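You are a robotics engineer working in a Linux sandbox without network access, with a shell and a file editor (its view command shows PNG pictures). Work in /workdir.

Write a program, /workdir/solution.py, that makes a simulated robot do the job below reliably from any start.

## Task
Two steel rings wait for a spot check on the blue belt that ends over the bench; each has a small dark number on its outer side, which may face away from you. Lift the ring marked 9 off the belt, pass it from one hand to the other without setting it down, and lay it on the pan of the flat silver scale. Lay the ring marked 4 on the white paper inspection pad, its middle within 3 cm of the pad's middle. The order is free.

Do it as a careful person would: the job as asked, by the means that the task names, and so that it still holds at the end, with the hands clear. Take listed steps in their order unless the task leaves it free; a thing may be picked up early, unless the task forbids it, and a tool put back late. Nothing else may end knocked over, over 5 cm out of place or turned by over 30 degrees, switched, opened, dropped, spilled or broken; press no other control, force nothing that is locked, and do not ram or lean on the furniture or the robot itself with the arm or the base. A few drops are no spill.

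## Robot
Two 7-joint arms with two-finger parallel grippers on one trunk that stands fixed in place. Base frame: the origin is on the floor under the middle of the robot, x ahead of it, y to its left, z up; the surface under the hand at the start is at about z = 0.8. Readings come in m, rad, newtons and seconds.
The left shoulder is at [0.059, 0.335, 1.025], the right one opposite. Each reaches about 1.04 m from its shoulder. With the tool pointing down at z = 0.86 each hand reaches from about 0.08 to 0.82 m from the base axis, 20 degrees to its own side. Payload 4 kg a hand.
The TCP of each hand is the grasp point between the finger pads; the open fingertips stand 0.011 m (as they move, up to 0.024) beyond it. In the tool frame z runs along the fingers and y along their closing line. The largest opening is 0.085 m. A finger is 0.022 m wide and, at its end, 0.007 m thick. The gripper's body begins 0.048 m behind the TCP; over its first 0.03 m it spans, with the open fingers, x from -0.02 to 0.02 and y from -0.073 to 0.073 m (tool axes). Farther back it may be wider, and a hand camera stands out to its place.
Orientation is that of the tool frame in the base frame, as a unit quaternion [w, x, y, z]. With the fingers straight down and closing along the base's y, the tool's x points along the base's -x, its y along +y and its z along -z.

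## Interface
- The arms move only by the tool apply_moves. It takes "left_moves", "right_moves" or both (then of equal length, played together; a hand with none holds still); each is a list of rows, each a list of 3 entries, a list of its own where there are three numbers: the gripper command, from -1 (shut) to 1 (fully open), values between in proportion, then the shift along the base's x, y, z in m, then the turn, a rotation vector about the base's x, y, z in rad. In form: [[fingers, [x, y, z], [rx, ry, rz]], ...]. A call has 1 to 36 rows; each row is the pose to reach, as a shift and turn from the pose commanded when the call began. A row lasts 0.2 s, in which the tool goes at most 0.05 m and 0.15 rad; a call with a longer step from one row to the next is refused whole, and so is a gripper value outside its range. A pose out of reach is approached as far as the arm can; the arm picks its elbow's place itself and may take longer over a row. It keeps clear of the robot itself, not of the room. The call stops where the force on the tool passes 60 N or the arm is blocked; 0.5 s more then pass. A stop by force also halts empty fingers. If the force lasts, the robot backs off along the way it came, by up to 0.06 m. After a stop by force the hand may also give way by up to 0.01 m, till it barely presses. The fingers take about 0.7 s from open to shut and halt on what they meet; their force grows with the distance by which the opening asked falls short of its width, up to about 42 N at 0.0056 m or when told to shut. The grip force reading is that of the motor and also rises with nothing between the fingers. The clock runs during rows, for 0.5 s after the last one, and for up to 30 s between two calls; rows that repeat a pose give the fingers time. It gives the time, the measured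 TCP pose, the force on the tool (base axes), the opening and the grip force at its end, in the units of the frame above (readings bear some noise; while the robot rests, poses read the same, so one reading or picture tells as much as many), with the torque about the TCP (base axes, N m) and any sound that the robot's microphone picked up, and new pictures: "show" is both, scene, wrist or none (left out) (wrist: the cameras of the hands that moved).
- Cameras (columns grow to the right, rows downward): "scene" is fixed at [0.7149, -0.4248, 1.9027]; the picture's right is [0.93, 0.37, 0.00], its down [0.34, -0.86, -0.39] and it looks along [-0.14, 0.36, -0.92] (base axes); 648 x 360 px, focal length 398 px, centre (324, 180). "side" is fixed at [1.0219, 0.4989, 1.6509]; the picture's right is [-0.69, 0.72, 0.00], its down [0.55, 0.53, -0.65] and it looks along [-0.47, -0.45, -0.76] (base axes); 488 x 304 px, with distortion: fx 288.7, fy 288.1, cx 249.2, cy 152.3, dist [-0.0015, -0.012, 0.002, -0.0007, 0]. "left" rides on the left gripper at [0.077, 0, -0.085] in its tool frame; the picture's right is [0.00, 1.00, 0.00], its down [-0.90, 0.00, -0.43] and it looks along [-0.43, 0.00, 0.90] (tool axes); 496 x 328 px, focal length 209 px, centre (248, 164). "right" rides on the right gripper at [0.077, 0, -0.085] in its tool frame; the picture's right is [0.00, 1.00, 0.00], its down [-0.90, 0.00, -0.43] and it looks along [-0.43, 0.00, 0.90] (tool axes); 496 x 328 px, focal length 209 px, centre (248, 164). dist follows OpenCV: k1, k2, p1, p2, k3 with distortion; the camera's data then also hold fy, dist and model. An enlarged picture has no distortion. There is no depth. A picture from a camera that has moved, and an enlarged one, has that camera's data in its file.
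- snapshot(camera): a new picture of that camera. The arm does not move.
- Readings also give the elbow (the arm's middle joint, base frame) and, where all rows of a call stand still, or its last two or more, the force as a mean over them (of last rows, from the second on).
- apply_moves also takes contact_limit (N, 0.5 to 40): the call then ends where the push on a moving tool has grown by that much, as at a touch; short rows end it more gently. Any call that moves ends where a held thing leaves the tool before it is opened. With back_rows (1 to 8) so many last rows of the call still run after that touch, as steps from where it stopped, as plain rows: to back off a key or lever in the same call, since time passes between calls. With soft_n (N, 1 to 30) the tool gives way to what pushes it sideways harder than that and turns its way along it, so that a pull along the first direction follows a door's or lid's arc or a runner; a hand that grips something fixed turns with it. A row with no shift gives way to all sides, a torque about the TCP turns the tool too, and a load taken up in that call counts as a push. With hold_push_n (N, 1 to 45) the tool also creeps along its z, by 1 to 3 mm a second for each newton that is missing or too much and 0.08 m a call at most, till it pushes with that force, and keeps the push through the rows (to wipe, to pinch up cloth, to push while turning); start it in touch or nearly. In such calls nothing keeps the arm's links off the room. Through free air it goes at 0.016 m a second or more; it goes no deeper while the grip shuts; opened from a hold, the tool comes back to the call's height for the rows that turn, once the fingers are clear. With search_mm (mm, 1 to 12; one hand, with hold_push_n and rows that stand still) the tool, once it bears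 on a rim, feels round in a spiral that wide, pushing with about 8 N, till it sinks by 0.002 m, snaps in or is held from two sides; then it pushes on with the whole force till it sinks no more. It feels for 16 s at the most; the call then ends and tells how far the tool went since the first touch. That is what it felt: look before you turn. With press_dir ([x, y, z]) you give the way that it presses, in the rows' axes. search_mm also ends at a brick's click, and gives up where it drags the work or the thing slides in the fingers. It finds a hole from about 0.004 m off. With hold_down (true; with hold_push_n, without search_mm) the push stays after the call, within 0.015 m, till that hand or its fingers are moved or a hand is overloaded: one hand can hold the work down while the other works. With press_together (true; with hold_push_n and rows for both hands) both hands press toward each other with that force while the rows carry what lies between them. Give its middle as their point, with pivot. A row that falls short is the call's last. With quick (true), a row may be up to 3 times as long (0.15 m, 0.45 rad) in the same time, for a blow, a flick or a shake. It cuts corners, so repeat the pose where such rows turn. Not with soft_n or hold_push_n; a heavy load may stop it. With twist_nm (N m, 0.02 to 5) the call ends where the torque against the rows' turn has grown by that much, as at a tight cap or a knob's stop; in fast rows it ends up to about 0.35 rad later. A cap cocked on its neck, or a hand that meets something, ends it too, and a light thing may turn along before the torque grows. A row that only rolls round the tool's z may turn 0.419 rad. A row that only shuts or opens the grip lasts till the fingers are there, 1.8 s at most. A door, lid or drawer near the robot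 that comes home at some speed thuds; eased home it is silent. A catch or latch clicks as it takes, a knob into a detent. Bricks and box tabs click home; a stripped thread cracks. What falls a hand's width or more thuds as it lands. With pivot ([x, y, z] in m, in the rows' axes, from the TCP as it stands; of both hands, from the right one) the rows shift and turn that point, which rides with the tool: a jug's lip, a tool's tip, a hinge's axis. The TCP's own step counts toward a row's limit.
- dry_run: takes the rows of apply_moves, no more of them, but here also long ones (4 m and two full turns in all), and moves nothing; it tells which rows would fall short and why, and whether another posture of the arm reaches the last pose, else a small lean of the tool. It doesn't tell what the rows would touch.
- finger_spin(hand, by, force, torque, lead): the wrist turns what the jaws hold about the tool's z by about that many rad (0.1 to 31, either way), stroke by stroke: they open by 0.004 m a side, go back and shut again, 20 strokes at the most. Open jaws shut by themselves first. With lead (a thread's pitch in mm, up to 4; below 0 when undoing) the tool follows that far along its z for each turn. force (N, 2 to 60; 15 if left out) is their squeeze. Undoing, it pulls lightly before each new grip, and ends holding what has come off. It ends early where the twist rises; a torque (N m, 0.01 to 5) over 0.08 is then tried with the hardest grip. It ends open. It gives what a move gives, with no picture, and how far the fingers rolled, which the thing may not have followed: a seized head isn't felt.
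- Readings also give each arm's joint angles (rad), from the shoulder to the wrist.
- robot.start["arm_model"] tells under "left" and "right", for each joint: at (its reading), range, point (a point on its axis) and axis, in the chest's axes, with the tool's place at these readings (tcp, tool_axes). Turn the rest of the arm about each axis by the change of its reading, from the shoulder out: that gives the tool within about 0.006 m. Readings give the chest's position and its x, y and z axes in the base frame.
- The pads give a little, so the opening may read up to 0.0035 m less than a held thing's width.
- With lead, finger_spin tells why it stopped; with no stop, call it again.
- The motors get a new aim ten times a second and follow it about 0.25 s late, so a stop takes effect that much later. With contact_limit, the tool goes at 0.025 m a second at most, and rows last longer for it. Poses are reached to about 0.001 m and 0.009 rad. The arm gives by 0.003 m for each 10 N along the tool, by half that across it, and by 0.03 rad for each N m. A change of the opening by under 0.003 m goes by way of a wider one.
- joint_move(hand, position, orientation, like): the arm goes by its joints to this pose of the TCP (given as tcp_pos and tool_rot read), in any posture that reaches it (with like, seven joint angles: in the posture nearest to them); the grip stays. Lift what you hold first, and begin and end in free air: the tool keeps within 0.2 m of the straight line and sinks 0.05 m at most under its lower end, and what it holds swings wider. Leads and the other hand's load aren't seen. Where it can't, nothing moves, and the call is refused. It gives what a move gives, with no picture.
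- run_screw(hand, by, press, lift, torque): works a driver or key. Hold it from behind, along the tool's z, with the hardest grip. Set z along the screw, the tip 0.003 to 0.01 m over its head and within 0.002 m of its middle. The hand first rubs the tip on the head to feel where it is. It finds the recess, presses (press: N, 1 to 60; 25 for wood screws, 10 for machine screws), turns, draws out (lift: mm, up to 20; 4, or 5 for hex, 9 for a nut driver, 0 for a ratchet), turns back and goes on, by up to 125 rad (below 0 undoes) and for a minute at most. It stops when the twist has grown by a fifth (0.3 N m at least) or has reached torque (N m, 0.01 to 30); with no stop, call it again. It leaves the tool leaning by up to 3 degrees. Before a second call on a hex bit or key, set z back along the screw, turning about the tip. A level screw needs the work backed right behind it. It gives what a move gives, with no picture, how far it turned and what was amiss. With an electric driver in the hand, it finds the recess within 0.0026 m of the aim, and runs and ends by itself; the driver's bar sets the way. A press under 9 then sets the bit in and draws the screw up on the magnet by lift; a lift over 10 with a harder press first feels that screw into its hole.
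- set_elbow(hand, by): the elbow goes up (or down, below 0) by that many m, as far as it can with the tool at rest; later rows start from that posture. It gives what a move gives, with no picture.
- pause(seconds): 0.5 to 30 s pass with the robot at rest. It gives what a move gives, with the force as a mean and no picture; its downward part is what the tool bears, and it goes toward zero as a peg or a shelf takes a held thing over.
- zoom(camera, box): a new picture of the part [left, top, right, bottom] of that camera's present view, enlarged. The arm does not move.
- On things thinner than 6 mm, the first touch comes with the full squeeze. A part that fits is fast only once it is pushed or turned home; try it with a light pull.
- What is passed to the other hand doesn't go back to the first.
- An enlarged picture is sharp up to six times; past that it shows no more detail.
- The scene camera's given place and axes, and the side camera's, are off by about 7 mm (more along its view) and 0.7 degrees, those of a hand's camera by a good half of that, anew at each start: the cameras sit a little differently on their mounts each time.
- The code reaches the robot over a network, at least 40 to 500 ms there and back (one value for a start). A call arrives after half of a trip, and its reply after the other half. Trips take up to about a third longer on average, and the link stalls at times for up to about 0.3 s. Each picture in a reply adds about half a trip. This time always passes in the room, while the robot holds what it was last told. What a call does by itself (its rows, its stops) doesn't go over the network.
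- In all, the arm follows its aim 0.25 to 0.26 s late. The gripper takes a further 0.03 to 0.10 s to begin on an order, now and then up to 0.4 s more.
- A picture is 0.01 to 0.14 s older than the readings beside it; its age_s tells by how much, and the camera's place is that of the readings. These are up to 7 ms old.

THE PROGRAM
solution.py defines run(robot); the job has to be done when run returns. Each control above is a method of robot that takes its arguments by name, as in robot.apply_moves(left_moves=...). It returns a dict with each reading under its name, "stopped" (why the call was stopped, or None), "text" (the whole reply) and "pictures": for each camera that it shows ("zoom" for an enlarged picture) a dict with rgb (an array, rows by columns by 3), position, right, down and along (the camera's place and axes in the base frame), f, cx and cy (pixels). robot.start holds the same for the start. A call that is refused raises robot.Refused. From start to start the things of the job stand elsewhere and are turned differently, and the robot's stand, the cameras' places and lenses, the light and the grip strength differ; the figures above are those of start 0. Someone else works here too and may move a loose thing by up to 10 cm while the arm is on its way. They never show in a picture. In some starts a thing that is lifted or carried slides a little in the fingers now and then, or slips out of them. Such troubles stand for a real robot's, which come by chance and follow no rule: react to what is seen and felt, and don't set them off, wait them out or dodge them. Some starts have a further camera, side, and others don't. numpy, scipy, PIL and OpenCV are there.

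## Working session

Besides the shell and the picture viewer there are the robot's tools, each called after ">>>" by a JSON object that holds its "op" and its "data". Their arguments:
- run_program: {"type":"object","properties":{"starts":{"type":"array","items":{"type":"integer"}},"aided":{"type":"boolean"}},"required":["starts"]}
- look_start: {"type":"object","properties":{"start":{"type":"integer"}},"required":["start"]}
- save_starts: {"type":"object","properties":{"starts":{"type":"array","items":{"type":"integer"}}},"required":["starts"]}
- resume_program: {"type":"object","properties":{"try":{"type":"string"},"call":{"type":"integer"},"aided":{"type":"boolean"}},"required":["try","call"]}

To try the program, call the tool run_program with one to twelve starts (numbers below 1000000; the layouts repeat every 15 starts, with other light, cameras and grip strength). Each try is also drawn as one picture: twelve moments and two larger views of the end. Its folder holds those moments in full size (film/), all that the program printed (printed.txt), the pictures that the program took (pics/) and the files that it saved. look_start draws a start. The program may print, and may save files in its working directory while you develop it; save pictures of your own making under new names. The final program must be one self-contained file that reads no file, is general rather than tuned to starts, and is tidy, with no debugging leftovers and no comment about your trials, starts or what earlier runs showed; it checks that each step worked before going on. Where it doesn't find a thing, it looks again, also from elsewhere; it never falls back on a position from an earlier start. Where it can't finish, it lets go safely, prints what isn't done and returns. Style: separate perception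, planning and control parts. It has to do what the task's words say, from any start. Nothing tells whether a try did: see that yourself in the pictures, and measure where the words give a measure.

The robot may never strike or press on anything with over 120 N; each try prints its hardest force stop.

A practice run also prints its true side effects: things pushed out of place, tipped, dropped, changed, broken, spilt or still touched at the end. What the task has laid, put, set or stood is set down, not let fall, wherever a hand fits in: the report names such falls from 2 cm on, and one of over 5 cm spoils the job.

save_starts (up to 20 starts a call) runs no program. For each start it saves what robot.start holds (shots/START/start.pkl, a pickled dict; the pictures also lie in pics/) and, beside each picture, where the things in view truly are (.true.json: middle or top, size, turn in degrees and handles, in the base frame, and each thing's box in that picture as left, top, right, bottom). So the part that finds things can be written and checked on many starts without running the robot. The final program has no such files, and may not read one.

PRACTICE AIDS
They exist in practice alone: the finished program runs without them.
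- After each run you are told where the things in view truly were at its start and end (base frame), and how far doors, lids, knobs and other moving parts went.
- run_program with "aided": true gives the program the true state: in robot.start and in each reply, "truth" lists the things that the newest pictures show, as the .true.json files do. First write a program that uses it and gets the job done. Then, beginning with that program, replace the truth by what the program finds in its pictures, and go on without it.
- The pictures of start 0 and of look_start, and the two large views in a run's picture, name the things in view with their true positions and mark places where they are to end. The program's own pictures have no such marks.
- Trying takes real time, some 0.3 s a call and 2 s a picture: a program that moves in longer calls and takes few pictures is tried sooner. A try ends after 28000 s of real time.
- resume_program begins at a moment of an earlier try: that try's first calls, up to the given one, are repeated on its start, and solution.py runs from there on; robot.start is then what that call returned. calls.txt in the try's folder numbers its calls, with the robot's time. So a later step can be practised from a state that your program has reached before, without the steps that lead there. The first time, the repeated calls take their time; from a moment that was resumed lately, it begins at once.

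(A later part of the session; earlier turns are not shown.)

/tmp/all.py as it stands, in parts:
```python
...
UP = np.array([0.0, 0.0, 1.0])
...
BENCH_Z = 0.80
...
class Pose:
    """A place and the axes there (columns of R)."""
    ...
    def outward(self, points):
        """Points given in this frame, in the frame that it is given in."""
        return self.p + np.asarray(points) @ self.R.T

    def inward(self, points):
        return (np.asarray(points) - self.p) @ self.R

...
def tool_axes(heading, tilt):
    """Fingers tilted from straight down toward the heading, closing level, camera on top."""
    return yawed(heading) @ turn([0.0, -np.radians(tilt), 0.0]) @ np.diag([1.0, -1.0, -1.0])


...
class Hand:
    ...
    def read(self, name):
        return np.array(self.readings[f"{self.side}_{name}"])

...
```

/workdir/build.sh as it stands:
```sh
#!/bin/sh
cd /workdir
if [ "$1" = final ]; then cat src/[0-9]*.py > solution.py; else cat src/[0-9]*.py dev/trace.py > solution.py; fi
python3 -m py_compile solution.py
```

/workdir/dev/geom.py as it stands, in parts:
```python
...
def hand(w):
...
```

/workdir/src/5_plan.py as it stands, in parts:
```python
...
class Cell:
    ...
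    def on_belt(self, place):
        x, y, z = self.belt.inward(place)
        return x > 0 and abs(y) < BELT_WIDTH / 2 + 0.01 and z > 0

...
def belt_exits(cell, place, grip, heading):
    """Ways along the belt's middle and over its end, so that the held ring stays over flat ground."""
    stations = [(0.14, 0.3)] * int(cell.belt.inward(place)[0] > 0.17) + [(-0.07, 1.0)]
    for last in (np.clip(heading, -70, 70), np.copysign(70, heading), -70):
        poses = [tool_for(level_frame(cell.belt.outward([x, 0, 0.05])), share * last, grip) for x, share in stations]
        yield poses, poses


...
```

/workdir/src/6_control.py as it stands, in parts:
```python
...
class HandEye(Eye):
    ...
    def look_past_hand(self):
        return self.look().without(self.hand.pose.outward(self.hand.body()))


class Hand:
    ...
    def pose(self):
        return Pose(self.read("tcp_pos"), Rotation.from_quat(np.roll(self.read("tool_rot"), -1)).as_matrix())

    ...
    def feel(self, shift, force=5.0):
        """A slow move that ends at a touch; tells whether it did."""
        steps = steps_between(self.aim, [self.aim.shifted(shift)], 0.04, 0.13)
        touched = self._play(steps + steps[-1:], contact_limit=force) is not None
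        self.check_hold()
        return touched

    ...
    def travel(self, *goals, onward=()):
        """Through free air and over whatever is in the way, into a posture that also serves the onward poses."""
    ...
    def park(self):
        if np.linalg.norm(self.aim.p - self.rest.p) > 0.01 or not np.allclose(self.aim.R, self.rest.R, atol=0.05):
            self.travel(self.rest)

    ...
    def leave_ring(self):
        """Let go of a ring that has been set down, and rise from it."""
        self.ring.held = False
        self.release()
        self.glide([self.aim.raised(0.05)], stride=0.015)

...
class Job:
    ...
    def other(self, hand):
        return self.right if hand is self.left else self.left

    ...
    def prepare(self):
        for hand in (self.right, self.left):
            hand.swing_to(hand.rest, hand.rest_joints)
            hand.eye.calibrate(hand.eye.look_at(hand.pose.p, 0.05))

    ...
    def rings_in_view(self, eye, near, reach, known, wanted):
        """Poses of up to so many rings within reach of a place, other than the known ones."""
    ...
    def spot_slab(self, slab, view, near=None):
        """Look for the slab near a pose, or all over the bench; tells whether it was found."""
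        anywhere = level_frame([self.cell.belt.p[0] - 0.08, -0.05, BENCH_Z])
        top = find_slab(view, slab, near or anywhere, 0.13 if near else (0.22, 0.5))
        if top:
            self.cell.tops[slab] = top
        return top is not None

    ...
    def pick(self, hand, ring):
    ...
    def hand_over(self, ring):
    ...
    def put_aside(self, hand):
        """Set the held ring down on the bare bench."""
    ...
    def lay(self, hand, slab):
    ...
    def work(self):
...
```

```bash
cd /workdir && head -c 29000 src/6_control.py
```

```text
# ---------------------------------------------------------------- control

class Eye:
    """A fixed camera."""

    def __init__(self, robot, name):
        self.robot, self.name = robot, name
        self.first = View.of(robot.start["pictures"][name])

    def present(self):
        """The camera as it stands, with an old picture."""
        return self.first

    def _view(self, picture):
        return View.of(picture)

    def look(self):
        return self._view(self.robot.snapshot(camera=self.name)["pictures"][self.name])

    def look_at(self, point, radius):
        """An enlarged view of a ball around the point, or None if that is outside the picture."""
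        view = self.present()
        if not view.shows(point):
            return None
        depth, distance = view.pose.inward(point)[2], np.linalg.norm(point - view.pose.p)
        half = view.size / 2 * np.clip(2 * view.focal * radius * distance / depth ** 2 / view.size[1], 1 / 6, 1)
        middle = np.clip(view.pixels(point), half, view.size - half)
        box = np.r_[middle - half, middle + half].round().astype(int)
        return self._view(self.robot.zoom(camera=self.name, box=box.tolist())["pictures"]["zoom"])


class HandEye(Eye):
    """A hand's camera, whose place on the hand is found from the fingers in its picture."""

    def __init__(self, robot, hand):
        super().__init__(robot, hand.side)
        self.hand, self.mount, self.score = hand, hand.pose.inverse().times(self.first.pose), 0.0
        self.calibrate(self.first)

    def calibrate(self, view):
        offset, score = camera_offset(view, self.hand.pose)
        if score > self.score:
            self.mount, self.score = Pose(self.mount.outward(offset), self.mount.R), score

    def present(self):
        return replace(self.first, pose=self.hand.pose.times(self.mount))

    def in_tool_frame(self):
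        return replace(self.first, pose=self.mount).without(self.hand.body())

    def _view(self, picture):
        view = View.of(picture)
        return replace(view, pose=Pose(self.hand.pose.outward(self.mount.p), view.pose.R))

    def look_past_hand(self):
        return self.look().without(self.hand.pose.outward(self.hand.body()))


class Hand:
    """One arm with its gripper and camera."""
    SWING_Z = Cell.HIGHEST + 0.11

    def __init__(self, robot, side, readings, cell, rest, bench_heading):
        self.robot, self.side, self.readings, self.cell = robot, side, readings, cell
        self.rest, self.bench_heading = rest, bench_heading
        self.model = ArmModel(robot.start, side)
        self.rest_joints = self.model.posture(rest)
        self.aim, self.asked_opening = self.pose, FULL_OPENING
        self.ring = self.grip = self.held_width = None
        self.eye = HandEye(robot, self)

    def read(self, name):
        return np.array(self.readings[f"{self.side}_{name}"])

    @property
    def pose(self):
        return Pose(self.read("tcp_pos"), Rotation.from_quat(np.roll(self.read("tool_rot"), -1)).as_matrix())

    def body(self):
        """Points of the hand and what it holds, in the tool's frame."""
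        points = hand_points(round(float(np.clip(self.read("width"), 0, FULL_OPENING)), 3))
        return points if self.ring is None else np.vstack([points, self.grip.inward(RING_POINTS)])

    def held_pose(self):
        ring = self.pose.times(self.grip.inverse())
        return leaning_frame(ring.p, ring.R[:, 2])

    # Moves

    def _call(self, control, goal, **arguments):
        """Run a control that should end at the goal. Gives the reason if it did not."""
        try:
            reply = control(**arguments)
        except self.robot.Refused as refusal:
            raise Refusal(f"a move of the {self.side} hand was refused: {refusal}") from None
        self.readings.update(reply)
        shift, rotation = self.pose.way_to(goal)
        short = np.linalg.norm(shift) > 0.008 or np.linalg.norm(rotation) > 0.05
        reason = reply["stopped"] or ("it fell short" if short else None)
        self.aim = self.pose if reason else goal
        return reason

    def _play(self, steps, **options):
        fingers = 2 * self.asked_opening / FULL_OPENING - 1
        rows = [[fingers, *(part.tolist() for part in self.aim.way_to(step))] for step in steps]
        return self._call(self.robot.apply_moves, steps[-1], **{f"{self.side}_moves": rows}, **options)

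    def _confirm(self, reason):
        self.check_hold()
        if reason:
            raise Failure(f"the {self.side} hand did not arrive: {reason}")

    def glide(self, poses, stride=0.04):
        """Straight moves through the poses."""
        steps = steps_between(self.aim, poses, stride, 0.13)
        steps.append(steps[-1])
        for first in range(0, len(steps), 30):
            self._confirm(self._play(steps[first:first + 30]))

    def feel(self, shift, force=5.0):
        """A slow move that ends at a touch; tells whether it did."""
        steps = steps_between(self.aim, [self.aim.shifted(shift)], 0.04, 0.13)
        touched = self._play(steps + steps[-1:], contact_limit=force) is not None
        self.check_hold()
        return touched

    def settle(self, goal):
        """Go to a pose close by and take out the error that friction in the joints leaves."""
        self.glide([goal], stride=0.015)
        for _ in range(3):
            error = goal.p - self.pose.p
            if np.linalg.norm(error) < 0.0007:
                break
            self.glide([self.aim.shifted(error)])

    def _route(self, goals, entry=None):
        """The poses that lead through the goals from here or from an entry, or None if the arm cannot follow."""
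        start, joints = entry or (self.aim, self.read("joint angles"))
        route = self.cell.route(start, goals, self.body())
        return route if self.model.follow(joints, route) is not None else None

    def _high_over(self, pose):
        """Poses within reach at swinging height, over a pose or a little behind it."""
        high, ahead = pose.raised(max(0.0, self.SWING_Z - pose.p[2])), bearing(tool_heading(pose))
        return filter(self.model.within_reach, (high.shifted(-pull * ahead) for pull in (0, 0.1, 0.2, 0.3, -0.1)))

    def _entry(self, goals):
        """A high pose and posture from which straight moves lead through the goals, or None."""
        for pose in (self.rest, *itertools.islice(self._high_over(goals[0]), 1)):
            joints = self.rest_joints if pose is self.rest else self.model.posture(pose)
            if joints is not None and self._route(goals, (pose, joints)):
                return pose, joints
        return None

    def can_go(self, goals):
        return self._route(goals) is not None

    def choose(self, options, now=True):
        """From pairs of a choice and its poses, the first choice that the arm can do; direct ways come first."""
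        options = [(choice, goals) for choice, goals in options if all(map(self.model.within_reach, goals))]
        for way, (choice, goals) in itertools.product([self._route] * now + [self._entry], options):
            if way(goals):
                return choice
        return None

    def travel(self, *goals, onward=()):
        """Through free air and over whatever is in the way, into a posture that also serves the onward poses."""
        goals = [via.raised(self.cell.lift_needed(via, self.body())) for via in goals[:-1]] + [goals[-1]]
        chain = [*goals, *onward]
        if not self.can_go(chain):
            self.lift_elbow()
        entry = None if self.can_go(chain) else self._entry(chain)
        if entry:
            try:
                self.swing_to(*entry)
            except Refusal:
                self.swing_to(self.rest, self.rest_joints)
                self.swing_to(*entry)
        route = self._route(goals)
        if route is None:
            raise Failure(f"the {self.side} arm has no way to {goals[-1].p.round(2)}")
        self.glide(route)
        self.lift_elbow()

    def lift_elbow(self):
        best = self.model.posture(self.aim)
        sag = 0.0 if best is None else self.model.elbow_height(best) - self.read("elbow")[2]
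        if sag > 0.04:
            self._call(self.robot.set_elbow, self.aim, hand=self.side, by=float(sag))
            self.check_hold()

    def swing_to(self, pose, joints):
        """Rise well over everything, then go by the joints into a posture at a high pose."""
        if self.aim.p[2] < self.SWING_Z:
            routes = (self._route([high]) for high in self._high_over(self.aim))
            self.glide(next(filter(None, routes), [self.aim.raised(self.SWING_Z - self.aim.p[2])]))
        orientation = np.roll(Rotation.from_matrix(pose.R).as_quat(), 1)
        self._confirm(self._call(self.robot.joint_move, pose, hand=self.side, position=pose.p.tolist(),
                                 orientation=orientation.tolist(), like=joints.tolist()))

    def park(self):
        if np.linalg.norm(self.aim.p - self.rest.p) > 0.01 or not np.allclose(self.aim.R, self.rest.R, atol=0.05):
            self.travel(self.rest)

    # Fingers

    def open_to(self, opening):
        self.asked_opening = opening
        if self._play([self.aim] * 3):
            self._play([self.aim] * 3)

    def take(self, ring):
        """Close on the ring; if the width is not that of the ring or of its wall, open again."""
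        opening = self.asked_opening
        least, most = (0.076, 0.083) if opening == FULL_OPENING else (0.007, 0.021)
        self.open_to(0.0)
        if not least < self.read("width") < most:
            self.open_to(opening)
            raise Failure(f"the {self.side} fingers did not close on the ring")
        self.ring, self.grip, self.held_width = ring, grip_between(ring.pose, self.pose), float(self.read("width"))
        ring.held = True

    def release(self):
        self.ring = None
        self.open_to(opening_for(self.grip))

    def leave_ring(self):
        """Let go of a ring that has been set down, and rise from it."""
        self.ring.held = False
        self.release()
        self.glide([self.aim.raised(0.05)], stride=0.015)

    def check_hold(self):
        """Keep track of the held ring, and give up the step if it has left the fingers."""
        if self.ring is None:
            return
        self.ring.pose = self.held_pose()
        if self.read("width") < self.held_width - 0.005:
            self.ring.held, self.ring.lost, self.ring = False, True, None
            raise Failure(f"the ring slipped out of the {self.side} hand")

    def look_at_load(self):
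        """Measure how the held ring lies in the fingers now."""
        self.check_hold()
        guess = self.pose.times(self.grip.inverse())
        view = self.eye.look_at(guess.p, 0.062)
        seen = view and fit_held_ring(view, guess)
        if seen:
            self.ring.pose, self.grip = seen, grip_between(seen, self.pose)


class Job:
    """The steps of the spot check, each with its own check."""
    TOLERANCE = 0.02
    VEERS = (0, 0, 0, 20, -20, 50, -50, 90, 0, 130)

    def __init__(self, robot):
        readings, self.cell = dict(robot.start), Cell()
        self.left = Hand(robot, "left", readings, self.cell, Pose(np.array([0.64, 0.3, 1.24]), tool_axes(0, 36)), -80)
        self.right = Hand(robot, "right", readings, self.cell,
                          Pose(np.array([0.42, -0.37, 1.14]), tool_axes(70, 28)), 70)
        self.fixed_eyes = [Eye(robot, name) for name in ("scene", "side") if name in robot.start["pictures"]]
        self.veer = 0
        self.done = set()

    def other(self, hand):
        return self.right if hand is self.left else self.left

    def hand_for(self, ring):
        return self.right if ring.passed else self.left

    def headings(self, hand, place, step=10):
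        """The hand's headings at a place, the likeliest first; they veer off after repeated failures."""
        if self.cell.on_belt(place):
            return headings_near(self.veer / 5, 40, step)
        return headings_near(hand.bench_heading + self.veer, 180, step)

    # Looking

    def prepare(self):
        for hand in (self.right, self.left):
            hand.swing_to(hand.rest, hand.rest_joints)
            hand.eye.calibrate(hand.eye.look_at(hand.pose.p, 0.05))

    def locate_belt(self):
        """Look at the belt from above until its end is in plain view."""
        hand, belt = self.left, next(filter(None, (find_belt(eye.first) for eye in self.fixed_eyes)), None)
        for back, side in ((0.0, 0.0), (0.02, 0.2), (0.04, -0.2), (0.06, 0.0)):
            spot = belt.outward([0.09 - back, 0, 0]) if belt else hand.rest.p + [-back, side, 0]
            hand.travel(Pose(np.r_[spot[:2], hand.rest.p[2]], hand.rest.R))
            view = hand.eye.look()
            seen = find_belt(view)
            if seen and view.without(hand.pose.outward(hand.body())).shows(seen.outward([-0.005, 0, 0])):
                return seen
            belt = seen or belt
        if belt is None:
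            raise Failure("the belt was not found")
        return belt

    def survey_belt(self):
        """Find the belt and its two rings, the nearer one first."""
        belt = self.cell.belt = self.locate_belt()
        rings = []
        for ahead in (0.02, 0.15, -0.06, -0.14):
            self.left.travel(self.left.aim.shifted(ahead * belt.R[:, 0] - abs(ahead) / 2 * UP))
            for pose in self.rings_in_view(self.left.eye, belt.outward([0.3, 0, 0]), (0.3, 0.06), rings, 2):
                rings += [pose] if self.cell.on_belt(pose.p) else []
            if len(rings) >= 2:
                self.cell.rings = [Ring(pose) for pose in sorted(rings, key=lambda pose: pose.p[0])[:2]]
                return
        raise Failure("two rings were not found on the belt")

    def rings_in_view(self, eye, near, reach, known, wanted):
        """Poses of up to so many rings within reach of a place, other than the known ones."""
        view, places, found = eye.look(), [], []
        for level in (BENCH_Z + PAD.height / 2, BENCH_Z + SCALE.height, BELT_Z):
            plane = level_frame([*near[:2], level + RING_HEIGHT])
            places += [(score, place) for place, score in circle_places(view, plane, reach, 5)
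                       if abs(self.cell.support(place[None])[0] - level) < 0.014 + 0.01 * (level < BELT_Z)]
        for _, place in sorted(places, key=lambda item: -item[0])[:6]:
            if len(found) < wanted and all(level_distance(place, pose.p) > 0.05 for pose in known + found):
                close = eye.look_at(place, 0.06)
                pose = close and fit_ring(close, level_frame(place).raised(-RING_HEIGHT / 2), 0.015)
                if pose and all(level_distance(pose.p, other.p) > 0.03 for other in known + found):
                    found.append(pose)
        return found

    def read_numbers(self):
        """Look at the rings from one side after the other until their numbers are clear."""
        near, far = self.cell.rings

        def evidence(eye):
            total = 0.0
            for ring, sign in ((near, 1), (far, -1)):
                view = eye.look_at(ring.pose.p, 0.065)
                pose = view and fit_ring(view, ring.pose, 0.035)
                total += sign * digit_evidence(read_digit(view, pose)) if pose else 0.0
            return total

        near_is_nine = sum(evidence(eye) for eye in [self.left.eye] + self.fixed_eyes)
        for ring, azimuth in itertools.product((near, far), (80, 0, 135, -50, 40, 180, -100, -140)):
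            if abs(near_is_nine) >= 1:
                break
            tool = self.left.choose(side_views(self.cell, self.left.eye.in_tool_frame(), ring.pose.p, azimuth))
            if tool:
                with suppress(Failure):
                    self.left.travel(tool)
                    near_is_nine += evidence(self.left.eye)
        if abs(near_is_nine) < 0.3:
            raise Failure("the numbers could not be read")
        near.number, far.number = (9, 4) if near_is_nine > 0 else (4, 9)

    def spot_slab(self, slab, view, near=None):
        """Look for the slab near a pose, or all over the bench; tells whether it was found."""
        anywhere = level_frame([self.cell.belt.p[0] - 0.08, -0.05, BENCH_Z])
        top = find_slab(view, slab, near or anywhere, 0.13 if near else (0.22, 0.5))
        if top:
            self.cell.tops[slab] = top
        return top is not None

    def search_slab(self, slab):
        """Look for the slab all over the bench, with the fixed cameras and then with a free hand."""
        if any(self.spot_slab(slab, eye.look()) for eye in self.fixed_eyes):
            return
        for hand in (self.right, self.left):
            if hand.ring is None and self.other(hand).ring is None:
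                self.other(hand).park()
            for y in ((-0.37, -0.2) if hand is self.right else (0.3, 0.15)) if hand.ring is None else ():
                hand.travel(Pose(np.array([0.42, y, 1.14]), tool_axes(hand.bench_heading, 30)))
                found = self.spot_slab(slab, hand.eye.look_past_hand())
                hand.park()
                if found:
                    return
        raise Failure(f"the {slab.name} was not found")

    def look_down_on(self, hand, place, height):
        """Bring the empty hand's camera about that high over a place; tells whether it got there."""
        camera = hand.eye.in_tool_frame()
        tool = hand.choose(overhead_views(self.cell, camera, place, height, self.headings(hand, place, 20)))
        if tool:
            hand.travel(tool)
        return tool is not None

    def search_ring(self, hand, ring):
        """Find a ring that is not where it was last seen."""
        others = [other.pose for other in self.cell.rings if other is not ring]
        last, belt = np.r_[ring.pose.p[:2], self.cell.support(ring.pose.p[None]) + RING_HEIGHT], self.cell.belt
        spots = [(last, 0.25)] + [(belt.outward(spot), 0.36) for spot in (
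            (-0.1, -0.2, -0.06), (0.25, 0, 0.02), (-0.1, 0.1, -0.06), (-0.1, -0.5, -0.06))]
        for spot, height in spots:
            eyes = [hand.eye] if self.look_down_on(hand, spot, height) else []
            for eye in eyes + self.fixed_eyes:
                for pose in self.rings_in_view(eye, spot, 0.22, others, 1):
                    ring.pose, ring.lost = pose, False
                    return
        raise Failure(f"ring {ring.number} was not found")

    def see_again(self, hand, ring):
        """Measure a lying ring from where the hand is, or search it if it has gone; gives how far off it was."""
        before, view = ring.pose.p, hand.eye.look_at(ring.pose.p, 0.065)
        seen = view and fit_ring(view, ring.pose, 0.02)
        if seen and all(other is ring or level_distance(seen.p, other.pose.p) > 0.03 for other in self.cell.rings):
            ring.pose = seen
            return np.linalg.norm(seen.p - before)
        self.search_ring(hand, ring)
        return np.inf

    # Handling

    def next_step(self, hand, ring, grip):
        """Tool poses that follow on taking a lying ring in this grip; none if the grip does not serve."""
        if ring.to_pass:
            options = passing_options(self.cell, grip, headings_near(hand.bench_heading, 20), self.right.model)
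        else:
            seat = self.cell.seat(ring.slab)
            options = laying_options(self.cell, seat, grip, self.headings(hand, seat.p), but=ring)
        poses = hand.choose(((poses, poses) for _, poses in options), now=False) or []
        if poses and self.cell.on_belt(ring.pose.p):
            return next(belt_exits(self.cell, ring.pose.p, grip, tool_heading(poses[0])))[0] + poses
        return poses

    def choose_grip(self, hand, ring):
        """Heading, grip and onward poses for taking a lying ring; if it can be, so that the next step follows on."""
        makeshifts = []
        for room, grip in itertools.product((0.006, 0.002), grips_for(ring)):
            options = list(pick_options(self.cell, ring, grip, self.headings(hand, ring.pose.p), room))
            onward = options and self.next_step(hand, ring, grip)
            heading = hand.choose((heading, poses + onward) for heading, poses in options if onward)
            if heading is not None:
                return heading, grip, onward
            makeshifts.append((not onward, grip, options))
        for _, grip, options in sorted(makeshifts, key=lambda makeshift: makeshift[0]):
            heading = hand.choose(options)
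            if heading is not None:
                return heading, grip, []
        raise Failure("there is no room to take it")

    def pick(self, hand, ring):
        self.other(hand).park()
        hand.open_to(FULL_OPENING)
        if ring.lost:
            self.search_ring(hand, ring)
        for _ in range(6):
            heading, grip, onward = self.choose_grip(hand, ring)
            look, *descent = approach(ring.pose, heading, grip)
            hand.travel(look, onward=descent + onward)
            if self.see_again(hand, ring) < 0.005:
                break
        else:
            raise Failure("it did not stay in view")
        if opening_for(grip) != FULL_OPENING:
            hand.open_to(opening_for(grip))
        hand.settle(approach(ring.pose, heading, grip)[1])
        if hand.feel(-HOVER * ring.pose.R[:, 2]):
            raise Failure("the fingers met something on their way round it")
        hand.take(ring)
        drawn = hand.aim.raised(0.004).shifted(-hand.model.overreach(hand.aim.p) * bearing(heading))
        hand.glide([drawn, drawn.raised(0.026).backed(0.008)], stride=0.01)

    def leave_belt(self, hand, heading):
        """Bring a ring that is held over the belt to the bench, turning toward the heading."""
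        if self.cell.on_belt(hand.ring.pose.p + 0.05 * self.cell.belt.R[:, 0]):
            poses = hand.choose(belt_exits(self.cell, hand.ring.pose.p, hand.grip, heading))
            if poses:
                hand.travel(*poses)
                hand.look_at_load()

    def carry(self, hand, place, heading):
        self.leave_belt(hand, heading)
        stations = [*map(level_frame, self.cell.way_round(hand.ring.pose.p, place.p)), place]
        goals = [tool_for(station, heading, hand.grip) for station in stations]
        hand.travel(*(goals if hand.can_go(goals) else goals[-1:]))

    def hold_out(self, giver, taker):
        """Hold the ring level between the arms; gives heading and grip for the taking hand, or None."""
        self.leave_belt(giver, giver.bench_heading)
        headings = headings_near(giver.bench_heading + self.veer / 5, 20)
        choice = giver.choose(passing_options(self.cell, giver.grip, headings, taker.model))
        if choice is None:
            return None
        self.carry(giver, *choice)
        giver.look_at_load()
        if lean_of(giver.ring.pose) > 4:
            self.carry(giver, *choice)
        taking = taking_grip(giver.grip)
        return taking and (choice[1] + taking[0], taking[1])

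    def hand_over(self, ring):
        giver, taker = self.left, self.right
        taking = self.hold_out(giver, taker)
        if taking is None:
            self.put_aside(giver)
            raise Failure("the other hand had no room to take it over")
        taker.open_to(WALL_OPENING)
        taker.travel(tool_for(ring.pose, *taking).backed(0.1))
        for distance in (0.06, HOVER):
            giver.look_at_load()
            taker.glide([tool_for(ring.pose, *taking).backed(distance)], stride=0.02)
        giver.look_at_load()
        taker.settle(tool_for(ring.pose, *taking).backed(HOVER))
        if taker.feel(HOVER * taker.aim.R[:, 2]):
            raise Failure("the taking hand met something")
        giver.check_hold()
        taker.take(ring)
        giver.release()
        taker.check_hold()
        ring.passed = True
        giver.glide([giver.aim.backed(0.055)], stride=0.012)
        giver.glide([giver.aim.backed(0.06).raised(0.04)])
        taker.look_at_load()

    def laying_heading(self, hand, seat):
        return hand.choose(laying_options(self.cell, seat, hand.grip, self.headings(hand, seat.p)))

    def set_down(self, hand, seat, heading):
        """From just over the seat, lower the held ring until it is borne, let go, and rise."""
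        hand.look_at_load()
        hand.glide([tool_for(seat.raised(0.025), heading, hand.grip)], stride=0.015)
        touched, early = hand.feel(-0.035 * UP, force=4.0), hand.ring.pose.p[2] > seat.p[2] + 0.012
        cramped = self.cell.clearance(hand.pose.outward(hand_points(opening_for(hand.grip))), 0.015) < 0.005
        if not touched or (early and cramped):
            hand.glide([hand.aim.raised(0.03)], stride=0.015)
            raise Failure("the ring did not come down on its place")
        hand.leave_ring()

    def put_aside(self, hand):
        """Set the held ring down on the bare bench."""
        for seat in self.cell.free_seats():
            heading = self.laying_heading(hand, seat)
            if heading is not None:
                self.carry(hand, seat.raised(HOVER), heading)
                self.set_down(hand, seat, heading)
                return
        raise Failure(f"there is no free place for ring {hand.ring.number}")

    def plan_laying(self, hand, slab):
        """The heading for laying the held ring on the slab. With none, the ring is put aside for a new grip."""
        heading = self.laying_heading(hand, self.cell.seat(slab))
        if heading is None:
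            self.put_aside(hand)
            raise Failure(f"the hand had no room at the {slab.name} with this grip")
        return heading

    def lay(self, hand, slab):
        self.other(hand).park()
        for _ in range(3):
            heading = self.plan_laying(hand, slab)
            self.leave_belt(hand, heading)
            outlook = hand.choose(outlooks(self.cell, hand.eye.in_tool_frame(), hand.grip, slab, heading))
            self.carry(hand, outlook or self.cell.seat(slab).raised(0.12), heading)
            if not self.spot_slab(slab, hand.eye.look_past_hand(), self.cell.tops[slab]):
                self.search_slab(slab)
            hand.look_at_load()
            heading = self.plan_laying(hand, slab)
            self.carry(hand, self.cell.seat(slab).raised(HOVER), heading)
            if not slab_has_left(hand.eye.look_past_hand(), slab, self.cell.tops[slab]):
                break
        self.set_down(hand, self.cell.seat(slab), heading)

    def inspect(self, ring):
        """See that the ring lies flat in its place."""
        hand, slab = self.hand_for(ring), ring.slab
        self.other(hand).park()
        hand.open_to(FULL_OPENING)
        self.look_down_on(hand, ring.pose.p, 0.27)
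        if not self.spot_slab(slab, hand.eye.look_past_hand(), self.cell.tops[slab]):
            self.search_slab(slab)
        self.see_again(hand, ring)
        offset = level_distance(ring.pose.p, self.cell.seat(slab).p)
        if offset > self.TOLERANCE or lean_of(ring.pose) > 5:
            raise Failure(f"it lies {100 * offset:.1f} cm off its place and leans by {lean_of(ring.pose):.0f} degrees")

    def back_off(self):
        """After a failed step, draw empty hands back from whatever they are at."""
        for hand in (self.right, self.left):
            with suppress(Failure):
                hand.check_hold()
        for hand in (self.right, self.left):
            if hand.ring is None and hand.aim.p[2] < Cell.HIGHEST:
                with suppress(Failure):
                    hand.open_to(hand.asked_opening or FULL_OPENING)
                    narrow = hand.asked_opening < FULL_OPENING
                    hand.glide([hand.aim.backed(0.07) if narrow else hand.aim.raised(0.04).backed(0.01)], stride=0.015)

    def deliver(self, ring):
        """Bring a ring to its place, taking up the work again from wherever a step has failed."""
        self.done.discard(ring.number)
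        for self.veer in self.VEERS:
            try:
                if not ring.held:
                    self.pick(self.hand_for(ring), ring)
                if ring.to_pass:
                    self.hand_over(ring)
                self.lay(self.hand_for(ring), ring.slab)
                self.inspect(ring)
                self.done.add(ring.number)
                break
            except Failure as trouble:
                print(f"Ring {ring.number}: {trouble}.")
                self.back_off()
        self.let_go()

    def let_go(self):
        """Set down whatever is still held: on a free place, or else on what is straight below."""
        for hand in (self.right, self.left):
            for self.veer in (0, 50, -50):
                if hand.ring is not None:
                    with suppress(Failure):
                        self.put_aside(hand)
            if hand.ring is not None:
                with suppress(Failure):
                    hand.feel((BENCH_Z - hand.ring.pose.p[2]) * UP)
                    hand.leave_ring()

    def work(self):
 
```

```bash
cd /workdir && tail -n 45 src/6_control.py; cat dev/trace.py | head -60
```

```text
                print(f"Ring {ring.number}: {trouble}.")
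                self.back_off()
        self.let_go()

    def let_go(self):
        """Set down whatever is still held: on a free place, or else on what is straight below."""
        for hand in (self.right, self.left):
            for self.veer in (0, 50, -50):
                if hand.ring is not None:
                    with suppress(Failure):
                        self.put_aside(hand)
            if hand.ring is not None:
                with suppress(Failure):
                    hand.feel((BENCH_Z - hand.ring.pose.p[2]) * UP)
                    hand.leave_ring()

    def work(self):
        self.prepare()
        self.survey_belt()
        for slab in (PAD, SCALE):
            self.search_slab(slab)
        self.read_numbers()
        for ring in self.cell.rings:
            self.deliver(ring)
        first = self.cell.rings[0]
        if first.number in self.done:
            try:
                self.inspect(first)
            except Failure as trouble:
                print(f"Ring {first.number}: {trouble}.")
                self.deliver(first)


def run(robot):
    job = Job(robot)
    try:
        job.work()
    except Failure as trouble:
        print(f"Stopped: {trouble}.")
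        job.let_go()
    for hand in (job.left, job.right):
        with suppress(Failure):
            hand.park()
    for number, place in ((9, "passed from hand to hand and laid on the scale"), (4, "laid on the inspection pad")):
        print(f"Ring {number} was {place}." if number in job.done else f"Not done: ring {number} was not {place}.")


# ---- development trace (not part of the final program)
import time as _time, sys as _sys
np.set_printoptions(suppress=True, linewidth=200, precision=3)
_log = open('trace.txt', 'w') if __name__ != 'lib' else _sys.stdout
def _say(*a):
    print(*a, file=_log); _log.flush()
def _fmt(x):
    if isinstance(x, Pose): return f"P{x.p.round(4)}lean{lean_of(x):.1f}h{heading_of(x.R[:,0]):.0f}"
    if isinstance(x, Ring): return f"ring{x.number}@{_fmt(x.pose)}"
    if isinstance(x, Hand): return x.side
    if isinstance(x, Eye): return 'eye:' + x.name
    if isinstance(x, Slab): return x.name
    if isinstance(x, (View, Job)): return ''
    if isinstance(x, (list, tuple)): return '[' + ','.join(_fmt(y) for y in x) + ']'
    if isinstance(x, dict): return str({k: round(v, 2) for k, v in x.items()})
    if isinstance(x, np.ndarray): return str(x.round(3))
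    if isinstance(x, float): return f"{x:.3f}"
    return str(x)
def _wrap(f, name, enter):
    def g(*a, **k):
        if enter: _say('>>', name, *map(_fmt, a))
        t = _time.process_time(); r = f(*a, **k)
        if not enter or r is not None: _say('   ', name, *(map(_fmt, a) if not enter else ()), '->', _fmt(r), f'({_time.process_time()-t:.1f}s)')
        return r
    return g
for _n in 'survey_belt read_numbers search_slab search_ring pick hand_over lay inspect back_off set_down put_aside carry'.split():
    setattr(Job, _n, _wrap(getattr(Job, _n), _n, True))
for _n in 'choose_grip laying_heading'.split():
    setattr(Job, _n, _wrap(getattr(Job, _n), _n, False))
for _n in 'fit_ring fit_held_ring read_digit find_slab slab_has_left find_belt camera_offset taking_grip'.split():
    globals()[_n] = _wrap(globals()[_n], _n, False)
_call0 = Hand._call
def _call(self, control, goal, **k):
    try:
        r = _call0(self, control, goal, **k)
    except Failure as e:
        _say('  REFUSED', e); raise
    rd = self.readings; rows = k.get(self.side + '_moves')
    _say(f"  {self.side[0].upper()} t{rd['time']:.1f}", f"rows{len(rows)}" if rows else getattr(control, '__name__', '?') + str(k.get('by', '')), 'feel' * ('contact_limit' in k), goal.p.round(3),
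         f"h{heading_of(self.aim.R[:,1])+90:.0f} t{180-lean_of(goal):.0f}", 'err', (self.pose.way_to(goal)[0] * 1000).round(1), 'q', self.read('joint angles').round(1),
         f"el{self.read('elbow')[2]:.2f} w{self.read('width')}", 'F', self.read('force'), (r or '')[:110], [l for l in rd['text'].split('\n') if 'heard' in l] or '')
    return r
Hand._call = _call
_load0 = Hand.look_at_load
def _load(self):
    _load0(self); _say('    GRIP', self.side, (self.grip.p * 1000).round(1), f'tilt{180-lean_of(self.grip):.1f} roll{np.degrees(self.grip.R[2,1]):.1f}')
Hand.look_at_load = _load
```

```bash
cd /workdir && cat src/[0-9]*.py > /tmp/clean.py && (python3 -m pyflakes /tmp/clean.py || echo nopyflakes); awk 'length>120{print FILENAME": "FNR}' /tmp/clean.py; python3 - <<'E'
import ast,re
s=open('/tmp/clean.py').read()
t=ast.parse(s)
names=[]
for n in ast.walk(t):
    if isinstance(n,(ast.FunctionDef,ast.ClassDef)): names.append(n.name)
    if isinstance(n,ast.Assign):
        for x in n.targets:
            if isinstance(x,ast.Name) and x.id.isupper(): names.append(x.id)
    if isinstance(n,(ast.Import,ast.ImportFrom)):
        for a in n.names: names.append(a.asname or a.name)
for n in set(names):
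    if len(re.findall(r'\b'+re.escape(n)+r'\b',s))<2: print('unused',n)
E
cat dev/judge.py
```

```text
nopyflakes
unused run
import sys,glob,os,re
for d in sorted(glob.glob('/workdir/runs/%s_*'%sys.argv[1])):
    t=open(d+'/trace.txt').read() if os.path.exists(d+'/trace.txt') else ''
    print('==',os.path.basename(d),'|',open(d+'/printed.txt').read().replace('Ring 9 was passed from hand to hand and laid on the scale.\n','9ok ').replace('Ring 4 was laid on the inspection pad.','4ok').replace('\n',' ')[:700])
    g=re.findall(r'GRIP (\w)\w+ (\[.*\]) tilt([\d.]+) roll([-\d.]+)',t); last=None; out=[]
    for s,p,a,b in g:
        v=(s,*[round(float(x)/2)*2 for x in p.strip('[]').split()],round(float(a)/2)*2)
        if v!=last: out.append(f"{s}{[round(float(x)) for x in p.strip('[]').split()]}t{float(a):.0f}".replace(' ',''))
        last=v
    if t: print('    ',' '.join(out),'| searches',t.count('>> search_ring'),t.count('>> search_slab')-2,'digits',t.count('read_digit'),'nofit',len(re.findall(r'fit_ring.*-> None',t)))
python3.13: No module named pyflakes
```

```bash
cd /workdir && mkdir -p backup/pre_tidy && cp src/*.py backup/pre_tidy/ && python3 - <<'E'
def sub(path, old, new):
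    s=open(path).read()
    assert s.count(old)==1,(path,old,s.count(old))
    open(path,'w').write(s.replace(old,new))
c='src/6_control.py'
sub(c,'''            for pose in self.rings_in_view(self.left.eye, belt.outward([0.3, 0, 0]), (0.3, 0.06), rings, 2):
                rings += [pose] if self.cell.on_belt(pose.p) else []
''','''            seen = self.rings_in_view(self.left.eye, belt.outward([0.3, 0, 0]), (0.3, 0.06), rings, 2)
            rings += [pose for pose in seen if self.cell.on_belt(pose.p)]
''')
sub(c,'''        for hand in (self.right, self.left):
            if hand.ring is None and self.other(hand).ring is None:
                self.other(hand).park()
            for y in ((-0.37, -0.2) if hand is self.right else (0.3, 0.15)) if hand.ring is None else ():
                hand.travel(Pose(np.array([0.42, y, 1.14]), tool_axes(hand.bench_heading, 30)))
                found = self.spot_slab(slab, hand.eye.look_past_hand())
                hand.park()
                if found:
                    return
''','''        for hand, y in ((self.right, -0.37), (self.right, -0.2), (self.left, 0.3), (self.left, 0.15)):
            if hand.ring is not None:
                continue
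            if self.other(hand).ring is None:
                self.other(hand).park()
            hand.travel(Pose(np.array([0.42, y, 1.14]), tool_axes(hand.bench_heading, 30)))
            found = self.spot_slab(slab, hand.eye.look_past_hand())
            hand.park()
            if found:
                return
''')
sub(c,'''        for self.veer in self.VEERS:
            try:
''','''        for veer in self.VEERS:
            self.veer = veer
            try:
''')
sub(c,'''            for self.veer in (0, 50, -50):
                if hand.ring is not None:
                    with suppress(Failure):
                        self.put_aside(hand)
            if hand.ring is not None:
                with suppress(Failure):
                    hand.feel((BENCH_Z - hand.ring.pose.p[2]) * UP)
                    hand.leave_ring()
''','''            for veer in (0, 50, -50):
                if hand.ring is not None:
                    self.veer = veer
                    with suppress(Failure):
                        self.put_aside(hand)
            if hand.ring is not None:
                with suppress(Failure):
                    hand.feel((BENCH_Z - hand.ring.pose.p[2]) * UP)
                    hand.leave_ring()
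        self.veer = 0
''')
sub(c,'''    except Failure as trouble:
        print(f"Stopped: {trouble}.")
''','''    except (Failure, robot.Refused) as trouble:
        print(f"Stopped: {trouble}.")
''')
sub(c,'''    def work(self):
        self.prepare()
''','''    def work(self):
        """Deliver both rings, the nearer one first, and see at the end that this one still lies in its place."""
        self.prepare()
''')
sub(c,'''    def pick(self, hand, ring):
        self.other''','''    def pick(self, hand, ring):
        """Look at the lying ring from just over it until it stays put, then take and lift it."""
        self.other''')
sub(c,'''    def hand_over(self, ring):
        giver''','''    def hand_over(self, ring):
        """Pass the held ring from the left hand to the right one in the air."""
        giver''')
sub(c,'''    def lay(self, hand, slab):
        self.other''','''    def lay(self, hand, slab):
        """See where the slab is now, and lay the held ring on it."""
        self.other''')
sub(c,'''    def prepare(self):
        for hand''','''    def prepare(self):
        """Bring both arms into their working posture and find where the cameras sit on the hands."""
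        for hand''')
sub('src/5_plan.py','''    stations = [(0.14, 0.3)] * int(cell.belt.inward(place)[0] > 0.17) + [(-0.07, 1.0)]
''','''    far_up = cell.belt.inward(place)[0] > 0.17
    stations = [(0.14, 0.3), (-0.07, 1.0)] if far_up else [(-0.07, 1.0)]
''')
E
./build.sh && cat dev/mockall.sh && timeout 560 dev/mockall.sh "n 0 15" "md 0 15" 2>&1 | tail -20
```

```text
#!/bin/sh
# usage: mockall.sh "n 0 15" "d 0 45" ... ; two at a time
cd /workdir/dev; export OMP_NUM_THREADS=1; rm -f /tmp/mk_*.txt
printf '%s\n' "$@" | xargs -P 2 -I{} sh -c 'python3 mock.py {} > "/tmp/mk_{}.txt" 2>&1'
for f in /tmp/mk_*.txt; do echo "# $f $(wc -l < "$f") cases, longest $(grep -oE ' [0-9]+s ' "$f" | sort -n | tail -1)"; sed 's/Ring .: the ring slipped out of the [a-z]* hand.//' "$f" | grep -E "FAIL|SWING|unsound|Ring|Error|wall|File" | cut -c1-300; done
# /tmp/mk_md 0 15.txt 15 cases, longest  7s 
2 2 OK  carried 2.45 rows 403 edge 0.12 zmax 1.23 apart 0.03 6s ['drop left [ 0.09 -0.    0.01]', 'SWING WITH RING']  
14 14 OK  carried 2.11 rows 431 edge 0.12 zmax 0.94 apart 0.10 7s ['drop left [ 0.04 -0.02  0.01]', 'wall pick']  
# /tmp/mk_n 0 15.txt 15 cases, longest  6s 
```

```bash
cd /workdir && ./build.sh final && grep -nE "open\(|trace|pickle|truth|import os" solution.py; awk 'length>120' solution.py | wc -l; wc -l solution.py; cp solution.py backup/final_v1.py; md5sum solution.py
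```

```text
0
1523 solution.py
9eb5ae8d2d143d011a85a2b683a9783f  solution.py
```

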